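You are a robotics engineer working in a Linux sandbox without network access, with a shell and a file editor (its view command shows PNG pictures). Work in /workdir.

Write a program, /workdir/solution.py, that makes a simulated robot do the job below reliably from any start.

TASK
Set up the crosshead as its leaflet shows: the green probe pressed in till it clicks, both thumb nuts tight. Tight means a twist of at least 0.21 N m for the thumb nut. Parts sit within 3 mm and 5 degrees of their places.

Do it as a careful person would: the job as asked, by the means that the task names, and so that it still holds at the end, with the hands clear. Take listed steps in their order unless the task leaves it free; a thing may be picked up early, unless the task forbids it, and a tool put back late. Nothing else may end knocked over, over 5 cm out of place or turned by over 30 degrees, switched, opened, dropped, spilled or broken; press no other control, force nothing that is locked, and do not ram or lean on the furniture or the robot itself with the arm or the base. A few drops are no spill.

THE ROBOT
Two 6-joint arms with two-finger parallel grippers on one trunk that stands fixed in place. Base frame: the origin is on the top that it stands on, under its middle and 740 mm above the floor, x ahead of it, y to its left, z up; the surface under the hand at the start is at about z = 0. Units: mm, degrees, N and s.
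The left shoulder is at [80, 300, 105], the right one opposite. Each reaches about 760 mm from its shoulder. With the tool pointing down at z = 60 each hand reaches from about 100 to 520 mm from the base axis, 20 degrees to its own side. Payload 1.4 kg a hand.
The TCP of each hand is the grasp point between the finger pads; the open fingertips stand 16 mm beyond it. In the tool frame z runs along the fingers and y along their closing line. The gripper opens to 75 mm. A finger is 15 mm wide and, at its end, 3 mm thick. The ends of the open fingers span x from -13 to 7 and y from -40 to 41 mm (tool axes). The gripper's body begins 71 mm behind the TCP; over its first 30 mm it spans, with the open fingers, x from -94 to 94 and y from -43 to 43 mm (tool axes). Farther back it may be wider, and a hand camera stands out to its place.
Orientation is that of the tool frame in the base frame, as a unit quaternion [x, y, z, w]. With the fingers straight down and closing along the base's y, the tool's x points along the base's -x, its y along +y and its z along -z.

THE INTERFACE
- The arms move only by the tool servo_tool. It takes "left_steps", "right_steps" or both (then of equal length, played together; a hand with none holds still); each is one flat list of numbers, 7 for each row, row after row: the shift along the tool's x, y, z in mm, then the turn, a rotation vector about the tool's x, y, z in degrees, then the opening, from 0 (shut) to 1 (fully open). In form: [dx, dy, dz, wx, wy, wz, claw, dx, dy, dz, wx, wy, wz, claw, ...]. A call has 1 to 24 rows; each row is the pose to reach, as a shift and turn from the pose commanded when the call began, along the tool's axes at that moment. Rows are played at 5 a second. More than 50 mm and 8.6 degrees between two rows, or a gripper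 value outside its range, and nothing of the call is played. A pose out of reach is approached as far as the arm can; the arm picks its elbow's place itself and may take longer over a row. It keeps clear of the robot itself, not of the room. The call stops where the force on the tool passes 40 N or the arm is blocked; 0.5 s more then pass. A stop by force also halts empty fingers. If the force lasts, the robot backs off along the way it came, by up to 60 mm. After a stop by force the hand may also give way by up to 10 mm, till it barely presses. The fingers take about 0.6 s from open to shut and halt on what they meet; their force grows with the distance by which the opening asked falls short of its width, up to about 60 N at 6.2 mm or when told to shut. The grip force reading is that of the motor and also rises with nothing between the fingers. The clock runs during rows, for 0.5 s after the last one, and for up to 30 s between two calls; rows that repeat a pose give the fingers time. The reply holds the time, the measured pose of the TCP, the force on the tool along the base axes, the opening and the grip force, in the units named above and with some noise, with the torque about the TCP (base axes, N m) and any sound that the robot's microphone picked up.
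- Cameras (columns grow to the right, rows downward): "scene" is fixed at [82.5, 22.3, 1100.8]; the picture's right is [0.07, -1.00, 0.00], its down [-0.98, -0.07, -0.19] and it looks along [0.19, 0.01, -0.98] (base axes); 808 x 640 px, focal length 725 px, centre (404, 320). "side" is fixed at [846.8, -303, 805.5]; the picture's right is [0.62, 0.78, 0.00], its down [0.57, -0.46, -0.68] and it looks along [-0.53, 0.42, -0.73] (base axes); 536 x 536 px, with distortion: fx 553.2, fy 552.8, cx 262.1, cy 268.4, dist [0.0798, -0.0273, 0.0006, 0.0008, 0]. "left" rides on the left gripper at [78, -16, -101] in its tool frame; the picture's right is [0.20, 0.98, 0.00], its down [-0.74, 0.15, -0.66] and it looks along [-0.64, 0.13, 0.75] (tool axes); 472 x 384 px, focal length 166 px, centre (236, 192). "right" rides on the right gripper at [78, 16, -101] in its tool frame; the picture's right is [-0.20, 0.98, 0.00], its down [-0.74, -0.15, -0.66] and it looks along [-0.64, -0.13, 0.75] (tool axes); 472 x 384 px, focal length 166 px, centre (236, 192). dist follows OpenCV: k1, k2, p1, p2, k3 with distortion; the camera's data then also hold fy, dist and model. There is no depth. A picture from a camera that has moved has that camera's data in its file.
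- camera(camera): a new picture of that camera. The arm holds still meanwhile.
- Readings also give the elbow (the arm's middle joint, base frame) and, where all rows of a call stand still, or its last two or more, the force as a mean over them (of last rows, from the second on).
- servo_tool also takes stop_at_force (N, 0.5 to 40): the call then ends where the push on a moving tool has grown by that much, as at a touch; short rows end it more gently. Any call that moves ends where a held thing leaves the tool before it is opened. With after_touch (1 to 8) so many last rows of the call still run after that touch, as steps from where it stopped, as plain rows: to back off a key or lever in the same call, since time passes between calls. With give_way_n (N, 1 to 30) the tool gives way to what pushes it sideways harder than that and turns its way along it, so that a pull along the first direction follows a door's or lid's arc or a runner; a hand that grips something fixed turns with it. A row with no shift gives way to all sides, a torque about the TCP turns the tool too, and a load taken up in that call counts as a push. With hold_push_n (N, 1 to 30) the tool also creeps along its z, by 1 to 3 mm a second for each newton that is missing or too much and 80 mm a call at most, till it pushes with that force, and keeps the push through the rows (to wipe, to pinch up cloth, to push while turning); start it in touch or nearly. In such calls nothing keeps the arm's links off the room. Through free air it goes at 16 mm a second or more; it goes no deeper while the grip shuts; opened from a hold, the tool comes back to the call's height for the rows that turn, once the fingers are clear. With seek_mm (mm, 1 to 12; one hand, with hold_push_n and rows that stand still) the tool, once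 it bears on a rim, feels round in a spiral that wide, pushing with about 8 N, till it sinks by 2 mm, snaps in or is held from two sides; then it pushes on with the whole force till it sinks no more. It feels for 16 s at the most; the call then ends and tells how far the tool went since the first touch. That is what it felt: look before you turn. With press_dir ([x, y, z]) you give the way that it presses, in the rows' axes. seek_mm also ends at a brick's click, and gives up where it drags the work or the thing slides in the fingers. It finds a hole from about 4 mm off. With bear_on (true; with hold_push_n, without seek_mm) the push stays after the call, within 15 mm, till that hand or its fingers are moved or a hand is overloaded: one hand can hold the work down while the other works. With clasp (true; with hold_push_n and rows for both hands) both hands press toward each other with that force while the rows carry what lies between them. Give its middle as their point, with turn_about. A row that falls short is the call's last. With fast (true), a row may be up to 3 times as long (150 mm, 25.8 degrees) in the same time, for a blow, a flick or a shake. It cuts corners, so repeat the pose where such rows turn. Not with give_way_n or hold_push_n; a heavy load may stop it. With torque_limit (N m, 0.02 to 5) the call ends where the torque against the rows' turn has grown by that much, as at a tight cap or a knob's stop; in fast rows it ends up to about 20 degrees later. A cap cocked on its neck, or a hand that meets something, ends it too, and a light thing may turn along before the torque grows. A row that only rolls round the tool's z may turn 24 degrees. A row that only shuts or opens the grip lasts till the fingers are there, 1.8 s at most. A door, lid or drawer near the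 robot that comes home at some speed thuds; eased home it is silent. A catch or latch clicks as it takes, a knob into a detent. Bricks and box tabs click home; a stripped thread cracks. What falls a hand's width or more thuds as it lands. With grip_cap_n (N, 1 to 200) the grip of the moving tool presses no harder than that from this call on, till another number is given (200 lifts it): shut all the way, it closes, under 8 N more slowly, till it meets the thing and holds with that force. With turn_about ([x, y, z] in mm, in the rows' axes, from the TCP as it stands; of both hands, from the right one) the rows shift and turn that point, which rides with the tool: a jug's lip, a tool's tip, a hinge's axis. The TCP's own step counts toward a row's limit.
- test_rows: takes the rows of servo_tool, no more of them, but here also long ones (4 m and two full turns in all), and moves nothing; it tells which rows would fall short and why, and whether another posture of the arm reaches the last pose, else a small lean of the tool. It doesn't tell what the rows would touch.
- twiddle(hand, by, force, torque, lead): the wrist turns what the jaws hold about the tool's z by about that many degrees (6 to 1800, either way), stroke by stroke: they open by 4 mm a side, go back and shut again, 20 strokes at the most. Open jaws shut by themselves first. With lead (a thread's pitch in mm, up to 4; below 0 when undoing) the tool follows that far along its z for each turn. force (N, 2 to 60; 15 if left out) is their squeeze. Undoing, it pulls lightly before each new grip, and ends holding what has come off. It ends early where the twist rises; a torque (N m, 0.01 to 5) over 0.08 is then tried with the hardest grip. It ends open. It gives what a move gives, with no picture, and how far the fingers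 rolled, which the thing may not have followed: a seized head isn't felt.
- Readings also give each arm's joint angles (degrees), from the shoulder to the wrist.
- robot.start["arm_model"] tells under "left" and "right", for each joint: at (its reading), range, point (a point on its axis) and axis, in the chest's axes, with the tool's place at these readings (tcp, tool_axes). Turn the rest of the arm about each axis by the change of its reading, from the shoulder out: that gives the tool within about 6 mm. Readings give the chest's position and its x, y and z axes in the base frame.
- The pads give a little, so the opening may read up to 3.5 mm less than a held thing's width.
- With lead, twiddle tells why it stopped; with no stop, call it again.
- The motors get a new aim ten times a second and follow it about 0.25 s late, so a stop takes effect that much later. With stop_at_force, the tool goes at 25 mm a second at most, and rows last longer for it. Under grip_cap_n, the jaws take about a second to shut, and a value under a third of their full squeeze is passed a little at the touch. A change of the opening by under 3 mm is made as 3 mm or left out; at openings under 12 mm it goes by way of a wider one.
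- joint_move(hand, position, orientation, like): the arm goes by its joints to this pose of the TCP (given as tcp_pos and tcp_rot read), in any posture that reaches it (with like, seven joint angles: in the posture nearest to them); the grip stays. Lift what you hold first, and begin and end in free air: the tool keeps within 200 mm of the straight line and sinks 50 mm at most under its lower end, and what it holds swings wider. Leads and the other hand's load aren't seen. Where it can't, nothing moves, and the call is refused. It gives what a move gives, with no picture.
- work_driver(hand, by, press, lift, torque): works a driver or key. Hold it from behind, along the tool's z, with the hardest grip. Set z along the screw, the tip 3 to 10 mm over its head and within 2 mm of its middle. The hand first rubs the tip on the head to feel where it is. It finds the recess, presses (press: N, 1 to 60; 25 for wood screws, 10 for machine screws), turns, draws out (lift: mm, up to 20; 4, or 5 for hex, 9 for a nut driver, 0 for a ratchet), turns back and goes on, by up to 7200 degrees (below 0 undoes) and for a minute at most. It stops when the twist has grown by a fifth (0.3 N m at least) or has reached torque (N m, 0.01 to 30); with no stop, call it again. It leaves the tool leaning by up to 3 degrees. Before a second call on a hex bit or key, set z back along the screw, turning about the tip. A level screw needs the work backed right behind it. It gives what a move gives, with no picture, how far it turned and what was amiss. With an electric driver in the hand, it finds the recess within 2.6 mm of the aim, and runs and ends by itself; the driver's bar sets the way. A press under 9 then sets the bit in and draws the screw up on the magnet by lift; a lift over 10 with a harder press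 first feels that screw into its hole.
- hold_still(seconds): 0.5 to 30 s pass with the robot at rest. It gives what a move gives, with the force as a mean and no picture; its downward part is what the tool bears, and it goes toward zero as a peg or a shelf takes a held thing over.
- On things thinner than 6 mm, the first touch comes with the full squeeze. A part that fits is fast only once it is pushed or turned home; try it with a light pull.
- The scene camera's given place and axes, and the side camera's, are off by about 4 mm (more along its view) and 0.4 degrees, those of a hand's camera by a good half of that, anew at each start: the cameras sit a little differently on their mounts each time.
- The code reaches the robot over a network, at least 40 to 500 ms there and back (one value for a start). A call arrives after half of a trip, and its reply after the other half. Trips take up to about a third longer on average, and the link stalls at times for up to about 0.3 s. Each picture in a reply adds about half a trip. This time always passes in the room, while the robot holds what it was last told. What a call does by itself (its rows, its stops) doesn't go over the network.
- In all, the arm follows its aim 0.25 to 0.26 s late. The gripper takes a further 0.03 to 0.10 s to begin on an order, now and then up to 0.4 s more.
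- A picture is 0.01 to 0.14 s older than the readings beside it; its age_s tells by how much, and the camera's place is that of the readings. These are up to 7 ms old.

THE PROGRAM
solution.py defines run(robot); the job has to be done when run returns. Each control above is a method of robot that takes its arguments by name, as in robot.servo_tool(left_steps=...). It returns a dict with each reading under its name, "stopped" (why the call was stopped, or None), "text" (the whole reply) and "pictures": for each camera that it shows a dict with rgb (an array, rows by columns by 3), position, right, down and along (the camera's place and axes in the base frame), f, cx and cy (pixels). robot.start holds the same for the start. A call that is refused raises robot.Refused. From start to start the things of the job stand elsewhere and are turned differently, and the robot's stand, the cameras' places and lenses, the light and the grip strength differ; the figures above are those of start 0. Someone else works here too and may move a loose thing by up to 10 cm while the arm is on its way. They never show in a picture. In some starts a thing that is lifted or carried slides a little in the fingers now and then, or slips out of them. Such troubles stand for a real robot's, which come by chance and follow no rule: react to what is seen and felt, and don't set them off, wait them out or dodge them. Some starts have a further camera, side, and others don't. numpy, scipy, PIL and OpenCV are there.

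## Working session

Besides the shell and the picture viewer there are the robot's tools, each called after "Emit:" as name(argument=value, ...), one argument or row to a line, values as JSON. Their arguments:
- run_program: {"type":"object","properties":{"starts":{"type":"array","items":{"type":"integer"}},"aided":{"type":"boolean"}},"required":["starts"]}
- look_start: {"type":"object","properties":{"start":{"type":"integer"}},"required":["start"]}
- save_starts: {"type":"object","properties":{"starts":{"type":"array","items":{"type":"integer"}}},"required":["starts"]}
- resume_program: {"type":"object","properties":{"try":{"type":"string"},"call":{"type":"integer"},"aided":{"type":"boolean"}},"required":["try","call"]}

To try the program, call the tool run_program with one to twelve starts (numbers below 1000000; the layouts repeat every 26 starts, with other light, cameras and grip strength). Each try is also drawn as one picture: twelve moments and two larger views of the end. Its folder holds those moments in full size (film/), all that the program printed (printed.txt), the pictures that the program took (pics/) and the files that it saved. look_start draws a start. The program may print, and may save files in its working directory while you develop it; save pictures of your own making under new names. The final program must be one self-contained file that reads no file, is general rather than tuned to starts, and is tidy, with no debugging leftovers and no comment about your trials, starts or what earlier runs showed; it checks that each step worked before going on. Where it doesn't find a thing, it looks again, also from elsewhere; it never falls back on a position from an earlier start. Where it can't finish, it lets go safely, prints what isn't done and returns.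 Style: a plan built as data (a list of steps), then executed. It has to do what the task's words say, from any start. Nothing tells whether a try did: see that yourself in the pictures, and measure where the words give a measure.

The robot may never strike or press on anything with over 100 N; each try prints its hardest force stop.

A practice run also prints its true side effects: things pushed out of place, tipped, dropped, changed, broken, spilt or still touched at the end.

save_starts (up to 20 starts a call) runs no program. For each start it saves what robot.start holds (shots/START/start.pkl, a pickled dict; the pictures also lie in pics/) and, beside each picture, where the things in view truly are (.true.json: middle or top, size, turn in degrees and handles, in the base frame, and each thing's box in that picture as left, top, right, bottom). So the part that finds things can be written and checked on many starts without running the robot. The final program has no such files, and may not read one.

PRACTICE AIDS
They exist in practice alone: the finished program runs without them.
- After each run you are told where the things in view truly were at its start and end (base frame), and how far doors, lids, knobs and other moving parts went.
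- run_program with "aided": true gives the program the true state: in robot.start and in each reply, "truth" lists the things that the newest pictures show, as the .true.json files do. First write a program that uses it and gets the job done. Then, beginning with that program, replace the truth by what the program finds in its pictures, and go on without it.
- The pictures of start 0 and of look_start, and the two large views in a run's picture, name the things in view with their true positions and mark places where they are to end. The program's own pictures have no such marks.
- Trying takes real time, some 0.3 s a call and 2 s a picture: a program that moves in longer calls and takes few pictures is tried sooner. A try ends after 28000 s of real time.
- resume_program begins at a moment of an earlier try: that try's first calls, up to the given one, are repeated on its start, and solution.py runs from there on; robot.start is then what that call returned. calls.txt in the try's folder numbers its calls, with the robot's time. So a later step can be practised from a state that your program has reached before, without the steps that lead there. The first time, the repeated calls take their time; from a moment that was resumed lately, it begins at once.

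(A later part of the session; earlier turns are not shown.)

```bash
cd /workdir; wc -l src/*.py; cat src/a_geometry.py src/b_shapes.py
```

```text
   117 src/a_geometry.py
   146 src/b_shapes.py
   164 src/c_sight.py
   128 src/d_kinematics.py
   273 src/e_arm.py
   167 src/f_survey.py
   151 src/g_planning.py
   173 src/h_work.py
   639 src/i_job.py
    45 src/z_plan.py
  2003 total
"""Sets up the extrusion crosshead as its leaflet shows.

Units are mm, degrees, N and s. A pose is a 4 x 4 matrix in the base frame.
"""
import contextlib
import functools
import itertools
import re
from dataclasses import dataclass, field

import cv2
import numpy as np
from scipy.optimize import least_squares
from scipy.spatial.transform import Rotation

# ---------------------------------------------------------------- geometry

UP = np.array([0.0, 0.0, 1.0])
norm = np.linalg.norm


def unit(v):
    return v / np.maximum(norm(v, axis=-1, keepdims=True), 1e-9)


def about(axis, degrees):
    """Rotation matrices about a coordinate axis (0, 1 or 2), for one angle or many."""
    a = np.radians(degrees)
    i, j = (axis + 1) % 3, (axis + 2) % 3
    R = np.zeros(np.shape(a) + (3, 3))
    R[..., axis, axis] = 1
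    R[..., i, i] = R[..., j, j] = np.cos(a)
    R[..., j, i] = np.sin(a)
    R[..., i, j] = -np.sin(a)
    return R


def pose(R=np.eye(3), p=(0, 0, 0)):
    T = np.zeros(np.broadcast_shapes(np.shape(R)[:-2], np.shape(p)[:-1]) + (4, 4))
    T[..., :3, :3], T[..., :3, 3], T[..., 3, 3] = R, p, 1
    return T


def inverse(T):
    return np.linalg.inv(T)


def carry(T, points):
    return np.asarray(points, float) @ T[:3, :3].T + T[:3, 3]


def twist(d):
    """The pose of a shift and a rotation vector in degrees."""
    return pose(cv2.Rodrigues(np.radians(np.asarray(d[3:6], float)))[0], d[:3])


def untwist(T):
    turn = Rotation.from_matrix(T[..., :3, :3]).as_rotvec(degrees=True)
    return np.concatenate([T[..., :3, 3], turn], -1)


def shifted(T, shift):
    return pose(T[:3, :3], T[:3, 3] + shift)


def raised(T, height):
    return pose(p=height * UP) @ T


def turned(T, rotation, point):
    """T turned by a rotation of the base frame about a point."""
    return pose(rotation @ T[:3, :3], point + rotation @ (T[:3, 3] - point))


def between(A, B, share):
    return A @ twist(untwist(inverse(A) @ B) * share)


def aligning(a, b):
    """The smallest rotation that takes direction a to direction b."""
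    axis = np.cross(a, b)
    return cv2.Rodrigues(unit(axis) * np.arctan2(norm(axis), a @ b))[0]


def level(T):
    """T stood upright about its origin."""
    return pose(aligning(T[:3, 2], UP) @ T[:3, :3], T[:3, 3])


def wrap(degrees):
    return (degrees + 180) % 360 - 180


def angle(a, b):
    return float(np.degrees(np.arctan2(norm(np.cross(a, b)), a @ b)))


def to_segment(points, a, b):
    share = np.clip(((points - a) * (b - a)).sum(-1) / ((b - a) ** 2).sum(-1), 0, 1)
    return norm(points - a - share[..., None] * (b - a), axis=-1)


def bearing(v):
    return float(np.degrees(np.arctan2(v[1], v[0])))


def flat(x, y, yaw=0.0, z=0.0):
    return pose(about(2, yaw), (x, y, z))


def spokes(count):
    a = np.arange(count) * 2 * np.pi / count
    return np.stack([np.cos(a), np.sin(a), 0 * a], 1)


def lattice(xs, ys, zs):
    return np.array(list(itertools.product(xs, ys, zs)), float)
# ---------------------------------------------------------------- shapes


@dataclass
class Shape:
    """A solid made of upright cones and boxes, with the edges by which it is seen.

    A rim's or an outline's last number tells whether the picture is brighter
    outside it (1), inside it (-1) or either (0).
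    """

    cones: tuple = ()     # x, y, z0, z1, r0, r1
    boxes: tuple = ()     # x, y, z0, z1, half x, half y
    bores: tuple = ()     # x, y, z0, z1, r
    rims: tuple = ()      # x, y, z, r, contrast
    outlines: tuple = ()  # z, half x, half y, contrast
    flanks: tuple = ()    # z0, z1, r0, r1
    spacing: float = 2.5

    def __post_init__(self):
        edges = [(np.zeros((0, 3)), np.zeros((0, 3)), 0)]
        for x, y, z, r, contrast in self.rims:
            out = spokes(int(np.clip(6.3 * r / self.spacing, 10, 48)))
            edges.append(((x, y, z) + r * out, np.cross(UP, out), contrast))
        for z, a, b, contrast in self.outlines:
            for out, half, length in zip(spokes(4), (a, b, a, b), (b, a, b, a)):
                along = np.cross(UP, out)
                s = np.linspace(2 - length, length - 2, int(length / self.spacing))[:, None]
                edges.append((z * UP + half * out + s * along, along + 0 * s, contrast))
        self.points = np.vstack([e[0] for e in edges])
        self.tangents = np.vstack([e[1] for e in edges])
        self.contrasts = np.concatenate([np.full(len(e[0]), e[2]) for e in edges])
        self.radius = max([np.hypot(c[0], c[1]) + max(c[4:]) for c in self.cones]
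                          + [np.hypot(abs(b[0]) + b[4], abs(b[1]) + b[5]) for b in self.boxes])
        self.height = max(s[3] for s in (*self.cones, *self.boxes))
        self.middle, self.reach = UP * self.height / 2, np.hypot(self.radius, self.height / 2)
        self.pieces = [np.vstack([(x, y, z0) + r0 * spokes(8), (x, y, z1) + r1 * spokes(8)])
                       for x, y, z0, z1, r0, r1 in self.cones]
        self.pieces += [lattice(x + np.linspace(-a, a, 7), (y - b, y, y + b), (z0, z1)) for x, y, z0, z1, a, b in self.boxes]
        self.hull = np.vstack(self.pieces)

    def distance(self, points):
        """How far points of the shape's frame lie outside it."""
        x, y, z = np.moveaxis(points, -1, 0)
        d = np.full(x.shape, 1e3)
        for cx, cy, z0, z1, r0, r1 in self.cones:
            r = r0 + (r1 - r0) * np.clip((z - z0) / (z1 - z0), 0, 1)
            d = np.minimum(d, corner(np.hypot(x - cx, y - cy) - r, np.maximum(z0 - z, z - z1)))
        for cx, cy, z0, z1, a, b in self.boxes:
            side = corner(np.abs(x - cx) - a, np.abs(y - cy) - b)
            d = np.minimum(d, corner(side, np.maximum(z0 - z, z - z1)))
        for cx, cy, z0, z1, r in self.bores:
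            d = np.maximum(d, -np.maximum(np.hypot(x - cx, y - cy) - r, np.maximum(z0 - z, z - z1)))
        return d

    def edges(self, eye):
        """Edge points, their tangents and contrasts, as seen from a point of the shape's frame."""
        points, tangents = [self.points], [self.tangents]
        for z0, z1, r0, r1 in self.flanks:
            slope = (r1 - r0) / (z1 - z0)
            cosine = (r0 + slope * (eye[2] - z0)) / max(np.hypot(eye[0], eye[1]), 1e-6)
            if abs(cosine) >= 1:
                continue
            s = np.linspace(1, z1 - z0 - 1, max(2, int(1.3 * (z1 - z0) / self.spacing)))[:, None]
            for sign in (1, -1):
                out = about(2, bearing(eye) + sign * np.degrees(np.arccos(cosine)))[:, 0]
                points.append((r0 + slope * s) * out + (z0 + s) * UP)
                tangents.append(unit(UP + slope * out) + 0 * s)
        points = np.vstack(points)
        return points, np.vstack(tangents), np.r_[self.contrasts, np.zeros(len(points) - len(self.points))]


def corner(a, b):
    return np.hypot(np.maximum(a, 0), np.maximum(b, 0)) + np.minimum(np.maximum(a, b), 0)


def turned_shape(steps, bores=(), rims=(), flanks=(), spacing=2.0):
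    """A shape of revolution: steps are (z0, z1, r0, r1), bores (z0, z1, r), rims (z, r)."""
    return Shape(cones=[(0, 0, *s) for s in steps], bores=[(0, 0, *b) for b in bores],
                 rims=[(0, 0, z, r, 0) for z, r in rims], flanks=flanks, spacing=spacing)


TOP = 70.0
STUD_TOP = TOP + 80
HEATER_HOLES = [(40, 40), (40, -40), (-40, 40), (-40, -40)]
STUDS = [(0, 42), (0, -42)]
PROBE_HOLE = (-42, 0)

BLOCK = Shape(
    cones=[(x, y, TOP, STUD_TOP, 4, 4) for x, y in STUDS] + [(x, y, 10, 15, 7, 7) for x in (-61, 61) for y in (-74, 74)],
    boxes=[(0, 0, 0, 10, 73, 85.3), (0, 0, 0, TOP, 58, 58), (75, 0, 12, TOP - 2, 17, 26)],
    bores=[(0, 0, TOP - 30, TOP + 1, 21.7), (*PROBE_HOLE, TOP - 26, TOP + 1, 2.6)]
    + [(x, y, TOP - 38, TOP + 1, 5) for x, y in HEATER_HOLES],
    rims=[(0, 0, TOP, 21.7, 1), (*PROBE_HOLE, TOP, 2.56, 1)]
    + [(x, y, TOP, 4.92, 1) for x, y in HEATER_HOLES],
    outlines=[(TOP, 58, 58, -1), (10, 73, 85.3, 0)])

SHAPES = {
    "sleeve": turned_shape([(0, 30, 21, 21), (30, 40, 27, 27)], [(29, 41, 12.5)], [(39.3, 27), (40, 13.1)]),
    "guider": turned_shape([(0, 10, 12, 12), (10, 20, 15, 15), (20, 43, 11.1, 2.9)], [],
                           [(0.6, 11.6), (10.8, 14.4), (20.2, 14.8), (20.8, 10.9), (43, 3.1)],
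                           [(0, 10, 12, 12), (10, 20, 14.7, 14.7), (20, 43, 11.1, 3)]),
    "ring": turned_shape([(0, 16, 27, 27)], [(-1, 17, 15.6)], [(0.4, 26.8), (0.2, 15.7), (15.5, 26.9), (16, 15.9)],
                         [(0, 16, 26.7, 26.7)]),
    "carrier": turned_shape([(0, 5, 15, 15), (5, 22, 27, 27)], [(-1, 23, 11.5), (12, 23, 16.5)],
                            [(5.7, 26.3), (21.7, 26.7), (21.7, 16.3)], [(5, 22, 26.6, 26.6)]),
    "die": turned_shape([(0, 17, 16, 16), (17, 26, 9, 9)], [], [(17, 16), (26, 8.6), (26, 2.3)]),
    "heater": turned_shape([(0, 37, 4.8, 4.8), (37, 58, 8, 8)], [], [(0.8, 4.7), (37.9, 8), (57.4, 8.1), (58.4, 4.5)],
                           [(1, 37, 4.85, 4.85), (38, 57, 8, 8)], 1.5),
    "probe": turned_shape([(0, 2, 1.1, 2.3), (2, 24, 2.3, 2.3), (24, 46, 6.8, 6.8)], [], [(0, 1.1), (24.1, 6.8), (46, 6.8)],
                          [(2, 24, 2.25, 2.25), (24, 46, 6.9, 6.9)], 1.5),
    "plate": Shape(boxes=[(0, 0, 0, 10, 58, 21)], bores=[(0, 0, -1, 11, 10.5), (42, 0, -1, 11, 4.6), (-42, 0, -1, 11, 4.6)],
                   rims=[(0, 0, 10, 10.5, 0), (42, 0, 10, 4.6, 0), (-42, 0, 10, 4.6, 0)],
                   outlines=[(10, 58, 21, 0), (0, 58, 21, 0)]),
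    "collar": turned_shape([(0, 9, 11, 11)], [(-1, 10, 4.4)], [(8.8, 11), (9, 4.4)], spacing=1.5),
    "nut": turned_shape([(0, 4, 8, 8), (4, 14, 15, 15)], [(-1, 15, 4)], [(5.5, 14), (13.7, 14.5), (14.5, 3.9)],
                        [(4, 13, 14.5, 14.5)]),
}

RACK = Shape(boxes=[(0, 0, 0, 46, 20, 108)])
POST = turned_shape([(0, 45, 50, 50), (45, 1000, 30, 30)])
ARM_BASE = turned_shape([(0, 135, 45, 45)])
LEAFLET = Shape(boxes=[(2, 0, 0, 328, 2, 210), (70, 0, 0, 220, 70, 200)])


@dataclass(eq=False)
class Thing:
    kind: str
    shape: Shape
    T: np.ndarray
    fixed: bool = False
    trust: float = 1.0  # how sure it is that the thing is there

    @property
    def place(self):
        return self.T[:3, 3]


def clearance(spheres, things):
    """For each set of spheres (x, y, z, r) the least gap to the table and the things, 40 at most."""
    centres, radii = spheres[..., :3].reshape(-1, 3), spheres[..., 3].ravel()
    gap = np.minimum(centres[:, 2] - radii, 40)
    for thing in things:
        near = norm(centres - carry(thing.T, thing.shape.middle), axis=1) < thing.shape.reach + radii + 40
        gap[near] = np.minimum(gap[near], thing.shape.distance(carry(inverse(thing.T), centres[near])) - radii[near])
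    return gap.reshape(spheres.shape[:-1]).min(-1)
```

```bash
cd /workdir; cat src/d_kinematics.py src/e_arm.py
```

```text
# ---------------------------------------------------------------- the arm's build

SHOULDER_OUT, UPPER_ARM, FOREARM, WRIST = 20.0, 264.0, np.array([-60.0, 0.0, 245.0]), 74.0
HAND = np.array([44.05, 0.0, 166.3])
OPENING = 75.0
MOVING_JOINTS = [0, 1, 3, 4, 5, 6]


class Chain:
    """Forward and inverse kinematics of one arm, for one posture or many."""

    def __init__(self, start, side):
        model = start["arm_model"][side]
        self.sign = float(np.sign(model["axis"][0][2]))
        self.base = np.round([*model["point"][0][:2], start["chest position"][2]])
        self.range = np.array(model["range"])[MOVING_JOINTS].T
        self.low, self.high = self.range.copy()  # as far as plans may go

    def links(self, q):
        """The shoulder, elbow and wrist points and the tool's pose."""
        q = np.moveaxis(np.asarray(q, float), -1, 0)
        turn = about(2, self.sign * q[0])
        shoulder = self.base + SHOULDER_OUT * turn[..., 0]
        elbow = shoulder + UPPER_ARM * (turn @ about(1, q[1]))[..., 2]
        wrist = elbow + turn @ about(1, q[1] + q[2]) @ FOREARM
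        pitched = turn @ about(1, q[1] + q[2] + q[3])
        R = pitched @ about(0, self.sign * (q[4] - 90)) @ about(2, self.sign * q[5])
        return shoulder, elbow, wrist, pose(R, wrist + WRIST * pitched[..., 2] + R @ HAND)

    def forward(self, q):
        return self.links(q)[3]

    def backward(self, T):
        """The joint angles for a tool pose; NaN where the arm is too short."""
        R = T[..., :3, :3]
        x, y, z = np.moveaxis(T[..., :3, 3] - R @ HAND - self.base, -1, 0)
        turn = np.degrees(np.arctan2(y, x))
        M = about(2, -turn) @ R
        yaw = np.degrees(np.arcsin(np.clip(-M[..., 1, 2], -1, 1)))
        pitch = (np.degrees(np.arctan2(M[..., 0, 2], M[..., 2, 2])) + 45) % 360 - 45
        rest = about(0, -yaw) @ about(1, -pitch) @ M
        roll = np.degrees(np.arctan2(rest[..., 1, 0], rest[..., 0, 0]))
        out = np.hypot(x, y) - SHOULDER_OUT - WRIST * np.sin(np.radians(pitch))
        up = z - WRIST * np.cos(np.radians(pitch))
        fore = norm(FOREARM)
        cosine = (out ** 2 + up ** 2 - UPPER_ARM ** 2 - fore ** 2) / (2 * UPPER_ARM * fore)
        bend = np.arccos(np.where(np.abs(cosine) < 1, cosine, np.nan))
        lean = np.degrees(np.arctan2(out, up) - np.arctan2(fore * np.sin(bend), UPPER_ARM + fore * np.cos(bend)))
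        elbow = np.degrees(bend + np.arctan2(-FOREARM[0], FOREARM[2]))
        return np.stack([self.sign * turn, lean, elbow, pitch - lean - elbow,
                         90 + self.sign * yaw, self.sign * roll], -1)

    def slack(self, q):
        """Degrees left to the nearest end of a joint's range or to a straight elbow."""
        room = np.minimum(np.minimum(q - self.low, self.high - q).min(-1), (q[..., 2] - 16) / 3)
        return np.where(np.isnan(room), -90.0, room)

    def self_gap(self, q):
        """Roughly how far the hand keeps from where the robot would halt it for its own or the parked arm."""
        shoulder, elbow, wrist, T = self.links(q)
        neighbour = self.base[:2] * (1, -1)
        gaps = [norm(wrist[..., :2] - neighbour, axis=-1) - 130]
        for x, y, z, radius in ((80, 18 * self.sign, -138, 41), (-34, 0, -82, 97)):
            centre = (T @ (x, y, z, 1))[..., :3]
            gaps += [to_segment(centre, shoulder, elbow) - radius - 35,
                     to_segment(centre, self.base * (1, 1, 0), self.base) - radius - 33,
                     norm(centre[..., :2], axis=-1) - radius, norm(centre[..., :2] - neighbour, axis=-1) - radius - 50]
        return np.min(gaps, 0)


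TIP = 16.0
FINGER = np.array([(-66, -94, 13, 38), (-52, -94, 12, 30), (-40, -62, 11, 22), (-20, -38, 9, 14),
                   (0, -20, 7.5, 7.5), (TIP, -6, 6.5, 3)])  # z, back edge, front edge, thickness
FINGER_EDGES = [((5.6, 2.7, 16), (6.1, 7.4, -12), 12), ((-5.2, 0, 16), (-19.2, 0, 0), 8),
                ((-19.2, 0, 0), (-26.9, 0, -12), 5), ((5.6, 0, 16), (5.6, 2.7, 16), 2), ((5.6, 0, 16), (-5.2, 0, 16), 4)]


class Jaws:
    """The palm and the fingers at some opening, as a shape in the tool's frame."""

    middle, reach = np.array([-35.0, 0.0, -45.0]), 110.0

    def __init__(self, opening):
        self.half = opening / 2

    @staticmethod
    def profile(z):
        return [np.interp(z, FINGER[:, 0], FINGER[:, k]) for k in (1, 2, 3)]

    def distance(self, points):
        x, y, z = np.moveaxis(points, -1, 0)
        back, front, thickness = self.profile(z)
        out = np.abs(y) - self.half
        across = np.where(z < FINGER[0, 0], np.abs(y) - 45, np.maximum(-out, out - thickness))
        return np.maximum.reduce([0.75 * (back - x), x - front, across, z - TIP, -100 - z])

    def spheres(self, camera_side):
        """Spheres (x, y, z, r) that hold the whole hand with its camera."""
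        found = [(x, y, -86, 25) for x in (-76, -42, -8) for y in (-27, 0, 27)]
        found += [(6, y, -76, 12) for y in (-30, -10, 10, 30)]
        found += [(-44, 0, -120, 38), (-44, 0, -160, 42), (74, 16 * camera_side, -105, 28)]
        found += [(x, 0.2 * x * camera_side, -114, 12) for x in (12, 30, 48)]
        for z in (14.5, 11, 6, 0, -7, -15, -25, -37, -51):
            back, front, thickness = self.profile(z)
            r = thickness / 2
            found += [(x, side * (self.half + r), z, r + (14.5 - z) / 20)
                      for x in np.linspace(back + r, front - r, 5) for side in (1, -1)]
        return np.array(found, float)


class Fingertips(Jaws):
    """The fingers' outline near their ends, as the hand's camera sees it."""

    def distance(self, points):
        return np.full(points.shape[:-1], 1e3)

    def edges(self, eye):
        points, tangents = [], []
        for (a, b, count), side in itertools.product(FINGER_EDGES, (1, -1)):
            a, b = (np.add((a, b), (0, self.half, 0)) * (1, side, 1))
            points.append(a + (np.arange(count)[:, None] + 0.5) / count * (b - a))
            tangents += [unit(b - a)] * count
        return np.vstack(points), np.array(tangents), np.zeros(len(tangents))


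def tool_turn(tilt, heading):
    """The tool's axes with a level closing line, the fingers leaning by `tilt` toward `heading`."""
    return about(2, heading) @ about(1, 180 - np.asarray(tilt, float))
# ---------------------------------------------------------------- moving an arm

FRICTION_LAG = 0.2  # degrees by which a joint trails its command
STIFFNESS = np.radians([80, 80, 80, 10, 10, 10])  # N m for each degree between a joint and its command
MIDDLE = np.array([30.0, 5, 85, 70, 90, 0])
SAG = np.array([0, 0.015, 0.008, 0, -0.012, 0])  # share by which a joint truly turns more than its motor
MODEL_SPREAD = np.array([2.0] * 6 + [8, 8, 4, 0.7, 0.7, 1] + [0.25] * 3 + [0.005, 0.01, 0.01, 0.01, 0.01, 0.005])


class Trouble(Exception):
    """A step did not go as planned."""


@dataclass
class Sighting:
    """A thing's pose in the hand camera's frame, kept for calibrating the arm."""

    q: np.ndarray
    landmark: Thing
    seen: np.ndarray
    weight: np.ndarray


class Arm:
    """One arm. Postures are the motors' angles; poses are where the tool truly is."""

    def __init__(self, robot, side):
        self.robot, self.side, self.chain = robot, side, Chain(robot.start, side)
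        self.offsets, self.gains, self.stand, self.sightings = np.zeros(6), 1 + SAG, np.eye(4), []
        self.bias, self.strain = np.zeros(6), np.zeros(6)
        self.opening, self.held, self.grip, self.sounds = OPENING, None, None, set()
        self.failures = []
        self.read(robot.start)
        self.aim, self.guessing = self.q, False
        self.mount = self.given_mount = inverse(self.pose) @ camera_pose(robot.start["pictures"][side])

    def read(self, reply):
        self.reply = reply
        given = pose(Rotation.from_quat(reply[f"{self.side}_tcp_rot"]).as_matrix(), reply[f"{self.side}_tcp_pos"])
        q = np.array(reply[f"{self.side}_joint angles"])[MOVING_JOINTS]
        back = inverse(self.chain.forward(q))
        J = untwist(back @ self.chain.forward(q + 0.01 * np.eye(6))).T / 0.01
        self.q = q + np.linalg.solve(J.T @ J + np.eye(6), J.T @ untwist(back @ given))
        self.width = reply[f"{self.side}_width"]
        self.listen(reply)
        self.force = np.array(reply.get(f"{self.side}_mean force", reply[f"{self.side}_contact_force"]))

    def listen(self, reply):
        self.sounds |= set(re.findall("[a-z]+", str(reply.get("heard", ""))))

    @property
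    def pose(self):
        return self.forward(self.q)

    @property
    def foot(self):
        """The middle of the held part's underside."""
        return carry(self.pose, self.grip[:3, 3])

    @property
    def doubt(self):
        """The extra room that the arm needs while it is hardly calibrated."""
        return max(28 - 14 * len(self.sightings), 0)

    def joints(self, q):
        """The joints' true angles for the motors' angles."""
        return MIDDLE + (q - MIDDLE) * self.gains + self.offsets

    def forward(self, q):
        return self.stand @ self.chain.forward(self.joints(q))

    def posture(self, T):
        return MIDDLE + (self.chain.backward(inverse(self.stand) @ T) - self.offsets - MIDDLE) / self.gains

    def spheres(self, q, opening, load=None):
        """Spheres round the forearm, the hand and points that it carries, for many postures."""
        _, elbow, wrist, T = self.chain.links(self.joints(q))
        local = Jaws(opening).spheres(self.chain.sign)
        if load is not None:
            local = np.vstack([local, np.c_[load, np.zeros(len(load))]])
        hand = local[:, :3] @ np.swapaxes(T[..., :3, :3], -1, -2) + T[..., None, :3, 3]
        fore = elbow[..., None, :] + np.linspace(0, 1, 5)[:, None] * (wrist - elbow)[..., None, :]
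        centres = carry(self.stand, np.concatenate([hand, fore], -2))
        radii = np.broadcast_to(np.r_[local[:, 3], [48] * 5][:, None], centres.shape[:-1] + (1,))
        return np.concatenate([centres, radii], -1)

    def body(self, q):
        """The spheres of the arm with its fingers and its load as they are now."""
        if self.held:
            return self.spheres(q, self.width, carry(self.grip, self.held.shape.hull))
        return self.spheres(q, self.opening)

    def rows(self, aims):
        rows = untwist(inverse(self.chain.forward(self.aim)) @ self.chain.forward(aims))
        return {f"{self.side}_steps": np.c_[rows, np.full(len(rows), self.opening / OPENING)].ravel().tolist()}

    def reaches(self, T):
        """Whether the robot lets the hand come down to a pose, with a little to spare."""
        inward = unit((self.chain.base - T[:3, 3]) * (1, 1, 0))
        q = self.posture(np.array([raised(T, 50), raised(T, 25), T, shifted(T, 4 * (inward - UP))])) + self.bias
        if self.chain.self_gap(q).min() > 35:
            return True
        aims = np.vstack([np.linspace(self.aim, q[0], 12)[1:-1], q])
        return not np.isnan(aims).any() and "fall short" not in self.robot.test_rows(**self.rows(aims))["text"]

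    def paced(self, aims, pace):
        """The postures, with more put between those that lie too far apart for one row."""
        aims = np.vstack([self.aim, aims])
        poses = self.chain.forward(aims)
        steps = untwist(inverse(poses[:-1]) @ poses[1:])
        counts = np.maximum(norm(steps[:, :3], axis=1) / 44, norm(steps[:, 3:], axis=1) / 8) // pace + 1
        return np.vstack([np.linspace(a, b, int(count) + 1)[1:] for a, b, count in zip(aims, aims[1:], counts)])

    def play(self, aims, **options):
        """Commands the motors through postures; returns why the robot stopped, if it did."""
        if np.isnan(aims).any():
            raise Trouble(f"the {self.side} arm does not reach there")
        aims = self.paced(np.clip(aims, *(self.chain.range + [[0.3], [-0.3]])), 3 if options.get("fast") else 1)
        for first in range(0, len(aims), 24):
            chunk = aims[first:first + 24]
            self.read(self.robot.servo_tool(**self.rows(chunk), **options))
            self.aim = chunk[-1]
            if stop := self.reply["stopped"] or next((key for key in self.reply if "out of reach" in key), None):
                self.aim, self.strain, self.guessing = self.q + self.bias, np.zeros(6), True
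                if self.held and "left the tool" in stop:
                    kind, self.held = self.held.kind, None
                    raise Trouble(f"the {kind} slipped out of the fingers")
                return stop
        return None

    def anchor(self):
        """After a stop the command is only guessed; a move in joint space that goes nowhere makes it known again."""
        if not self.guessing:
            return
        self.aim = self.q + self.bias
        T = self.chain.forward(self.aim)
        with contextlib.suppress(self.robot.Refused):
            self.read(self.robot.joint_move(
                hand=self.side, position=T[:3, 3].tolist(), like=np.insert(self.aim, 2, 0).tolist(),
                orientation=Rotation.from_matrix(T[:3, :3]).as_quat().tolist()))
            self.guessing = False
        dbg("anchored", self.guessing, self.q, self.aim)

    def follow(self, postures, free=True, **options):
        """Runs through postures, leading each joint by what friction and load hold it back."""
        aims = []
        for step, q in zip(np.diff([self.q, *postures], axis=0), postures):
            self.strain = np.clip(self.strain + 0.7 * step, -FRICTION_LAG, FRICTION_LAG)
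            aims.append(q + self.bias + self.strain)
        stop = self.play(aims, **options)
        if free and not stop and not self.guessing and self.chain.slack(aims[-1]) > 0.5:
            self.bias = np.clip(self.bias + 0.6 * (postures[-1] - self.q), -2, 2)
        return stop

    def sweep(self, waypoints):
        """Moves smoothly through postures in free air."""
        self.anchor()
        corners, bias = np.array([self.q, *waypoints]), self.bias
        fine = np.vstack([np.linspace(a, b, 40, endpoint=False) for a, b in zip(corners, corners[1:])] + [corners[-1]])
        poses = self.chain.forward(fine)
        steps = untwist(inverse(poses[:-1]) @ poses[1:])
        rows = np.r_[0, np.cumsum(np.maximum(norm(steps[:, :3], axis=1) / 36, norm(steps[:, 3:], axis=1) / 7.5))]
        ticks = np.arange(1, int(rows[-1]) + 4)
        speeds = np.minimum(np.minimum(ticks / 2, ticks[::-1] / 3), 1)
        marks = np.cumsum(speeds) / speeds.sum() * rows[-1]
        stop = self.follow(np.array([np.interp(marks, rows, joint) for joint in fine.T]).T)
        dbg("swept", self.side, self.q, self.aim - self.q, self.pose[:3, 3] - self.forward(corners[-1])[:3, 3], self.held is not None)
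        lag = corners[-1] - self.q
        if np.abs(lag).max() > (2 if stop else 4):
            self.bias, low, high = bias, self.chain.low, self.chain.high
            stalled = (np.abs(lag) > 4) & ((np.abs(lag) > 3).sum() == 1)
            self.chain.high = np.where(stalled & (lag > 0) & (self.q > high - 16), np.minimum(self.q, high), high)
            self.chain.low = np.where(stalled & (lag < 0) & (self.q < low + 16), np.maximum(self.q, low), low)
            raise Trouble(f"the {self.side} arm fell short: {stop or 'it was held back'}")

    def line(self, T, step=10.0, rest=0, **options):
        """Moves the tool straight to a pose, by `step` mm a row."""
        start = self.pose
        d = untwist(inverse(start) @ T)
        count = int(max(norm(d[:3]) / step, norm(d[3:]) / 5)) + 1
        poses = np.array([between(start, T, min(k / count, 1)) for k in range(1, count + 1 + rest)])
        return self.follow(self.posture(poses), **options)

    def withdraw(self, height):
        """Raises the fingertips straight up, leaning the hand outward as far as the joints need it."""
        tip = carry(self.pose, TIP * UP)
        across = unit(np.cross(tip - self.chain.base, UP))
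        leans = Rotation.from_rotvec(np.arange(0, 31, 2.0)[:, None] * across, degrees=True).as_matrix()
        poses = np.array([raised(turned(self.pose, R, tip), height) for R in leans])
        able = self.chain.slack(self.posture(poses)) > min(2.5, self.chain.slack(self.q) - 0.5)
        if able.any():
            self.line(poses[able.argmax()], 8)
        elif height > 12:
            self.withdraw(height - 10)

    def settle(self, T, point=(0, 0, TIP), tolerance=0.8):
        """Repeats a move until a point of the tool lies about where the pose puts it."""
        bias = self.bias
        for tries_left in range(4, -1, -1):
            miss = norm((carry(self.pose, point) - carry(T, point)) * (1, 1, 0.6))
            if miss < (tolerance * (1.6 - 0.15 * tries_left) if tries_left else 3.5):
                return
            if not tries_left or self.line(T):
                break
        self.bias = bias
        raise Trouble(f"the {self.side} hand was held back")

    def levers(self, point):
        """How a point that rides with the tool moves (m) and turns (rad) with each joint (rad)."""
        now, moved = self.pose, self.forward(self.q + 0.01 * np.eye(6)) @ inverse(self.pose)
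        turns = Rotation.from_matrix(moved[:, :3, :3]).as_rotvec()
        return np.c_[((moved @ np.r_[point, 1])[:, :3] - point) / 1000, turns] / np.radians(0.01)

    def bear(self, point, down=0.0, torque=0.0, rows=3):
        """Bears down on a point and twists clockwise about it, and lets go of all other strain."""
        aim = self.q + self.bias + self.levers(point) @ (0, 0, -down, 0, 0, -torque) / STIFFNESS
        self.strain = np.zeros(6)
        return self.play(np.linspace(self.aim, aim, max(rows, int(np.abs(aim - self.aim).max() / 2)) + 1)[1:])

    def load(self, point):
        """The force (N) and torque (N m) that the tool puts on a point, by how far the joints are held back."""
        weights = 1 / (STIFFNESS * FRICTION_LAG)
        A = np.vstack([weights[:, None] * self.levers(point), np.diag([0.1, 0.1, 0.05, 3, 3, 0.5])])
        return np.linalg.lstsq(A, np.r_[(self.aim - self.q - self.bias) / FRICTION_LAG, np.zeros(6)], rcond=None)[0]

    def set_opening(self, opening, **options):
        self.opening = float(np.clip(opening, 0, OPENING))
        self.play([self.aim], **options)

    def look(self):
        reply = self.robot.camera(camera=self.side)
        self.listen(reply)
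        return View(reply["pictures"][self.side], self.pose @ self.mount, [(Jaws(self.width), self.pose)])

    def find_mount(self, view):
        """Places the camera on the hand by where the fingertips show in its picture."""
        view.T, hiders, view.hiders = self.given_mount, view.hiders, []
        guesses = pose(p=np.array(list(itertools.product(range(-7, 8), range(-6, 7), (-4, 0, 4))), float))
        fit = search_shape(view, Fingertips(self.width), np.eye(4), np.array([3, 3, 3, 0, 0, 0]), guesses)
        if fit.agreement > 0.85:
            self.mount = self.given_mount = inverse(fit.T) @ self.given_mount
        view.T, view.hiders = self.pose @ self.mount, hiders
        return fit.agreement > 0.85

    def calibrate(self, view, landmark, fit):
        """Fits the joints' offsets and the arm's stand to all that its camera has seen."""
        eye = carry(inverse(fit.pivot), view.T[:3, 3])
        doubt = np.linalg.inv(fit.information + 1e-3 * np.eye(6))
        doubt += np.diag([0.3] * 3 + [0.2 if landmark.kind == "block" else 30] * 3) ** 2
        doubt[:3, :3] += np.outer(eye, eye) * (0.2 / landmark.shape.radius) ** 2
        weight = np.linalg.cholesky(np.linalg.inv(doubt)).T
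        self.sightings.append(Sighting(self.q, landmark, inverse(view.T) @ fit.pivot, weight))

        marks = list(dict.fromkeys(s.landmark for s in self.sightings))
        index = [marks.index(s.landmark) for s in self.sightings]
        q, seen, weights = (np.array([getattr(s, k) for s in self.sightings]) for k in ("q", "seen", "weight"))
        places = np.array([s.landmark.T for s in self.sightings])
        play = np.array([(0.01,) * 3 if m.kind == "block" else (8, 8, 0.5) for m in marks])
        foot = pose(p=self.chain.base)

        def errors(x):
            offsets, stand, lean, gains, moves = np.split(x * np.r_[MODEL_SPREAD, play.ravel()], (6, 12, 15, 21))
            self.offsets, self.gains = offsets, 1 + SAG + gains
            self.stand, self.mount = foot @ twist(stand) @ inverse(foot), twist([0, 0, 0, *lean]) @ self.given_mount
            misses = untwist(inverse(self.forward(q) @ self.mount @ seen) @ pose(p=moves.reshape(-1, 3)[index]) @ places)
            misses = (weights @ misses[..., None])[..., 0]
            return np.r_[(misses / (1 + (misses ** 2).sum(1, keepdims=True) / 25) ** 0.25).ravel(), x]

        errors(least_squares(errors, np.zeros(len(MODEL_SPREAD) + play.size), method="lm", xtol=1e-4).x)
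        view.T, view.hiders = self.pose @ self.mount, [(Jaws(self.width), self.pose)]
        if len(self.sightings) == 6:
            low, high = self.chain.range + [[-2], [2]] - self.offsets
            self.chain.low, self.chain.high = np.maximum(self.chain.low, low), np.minimum(self.chain.high, high)
```

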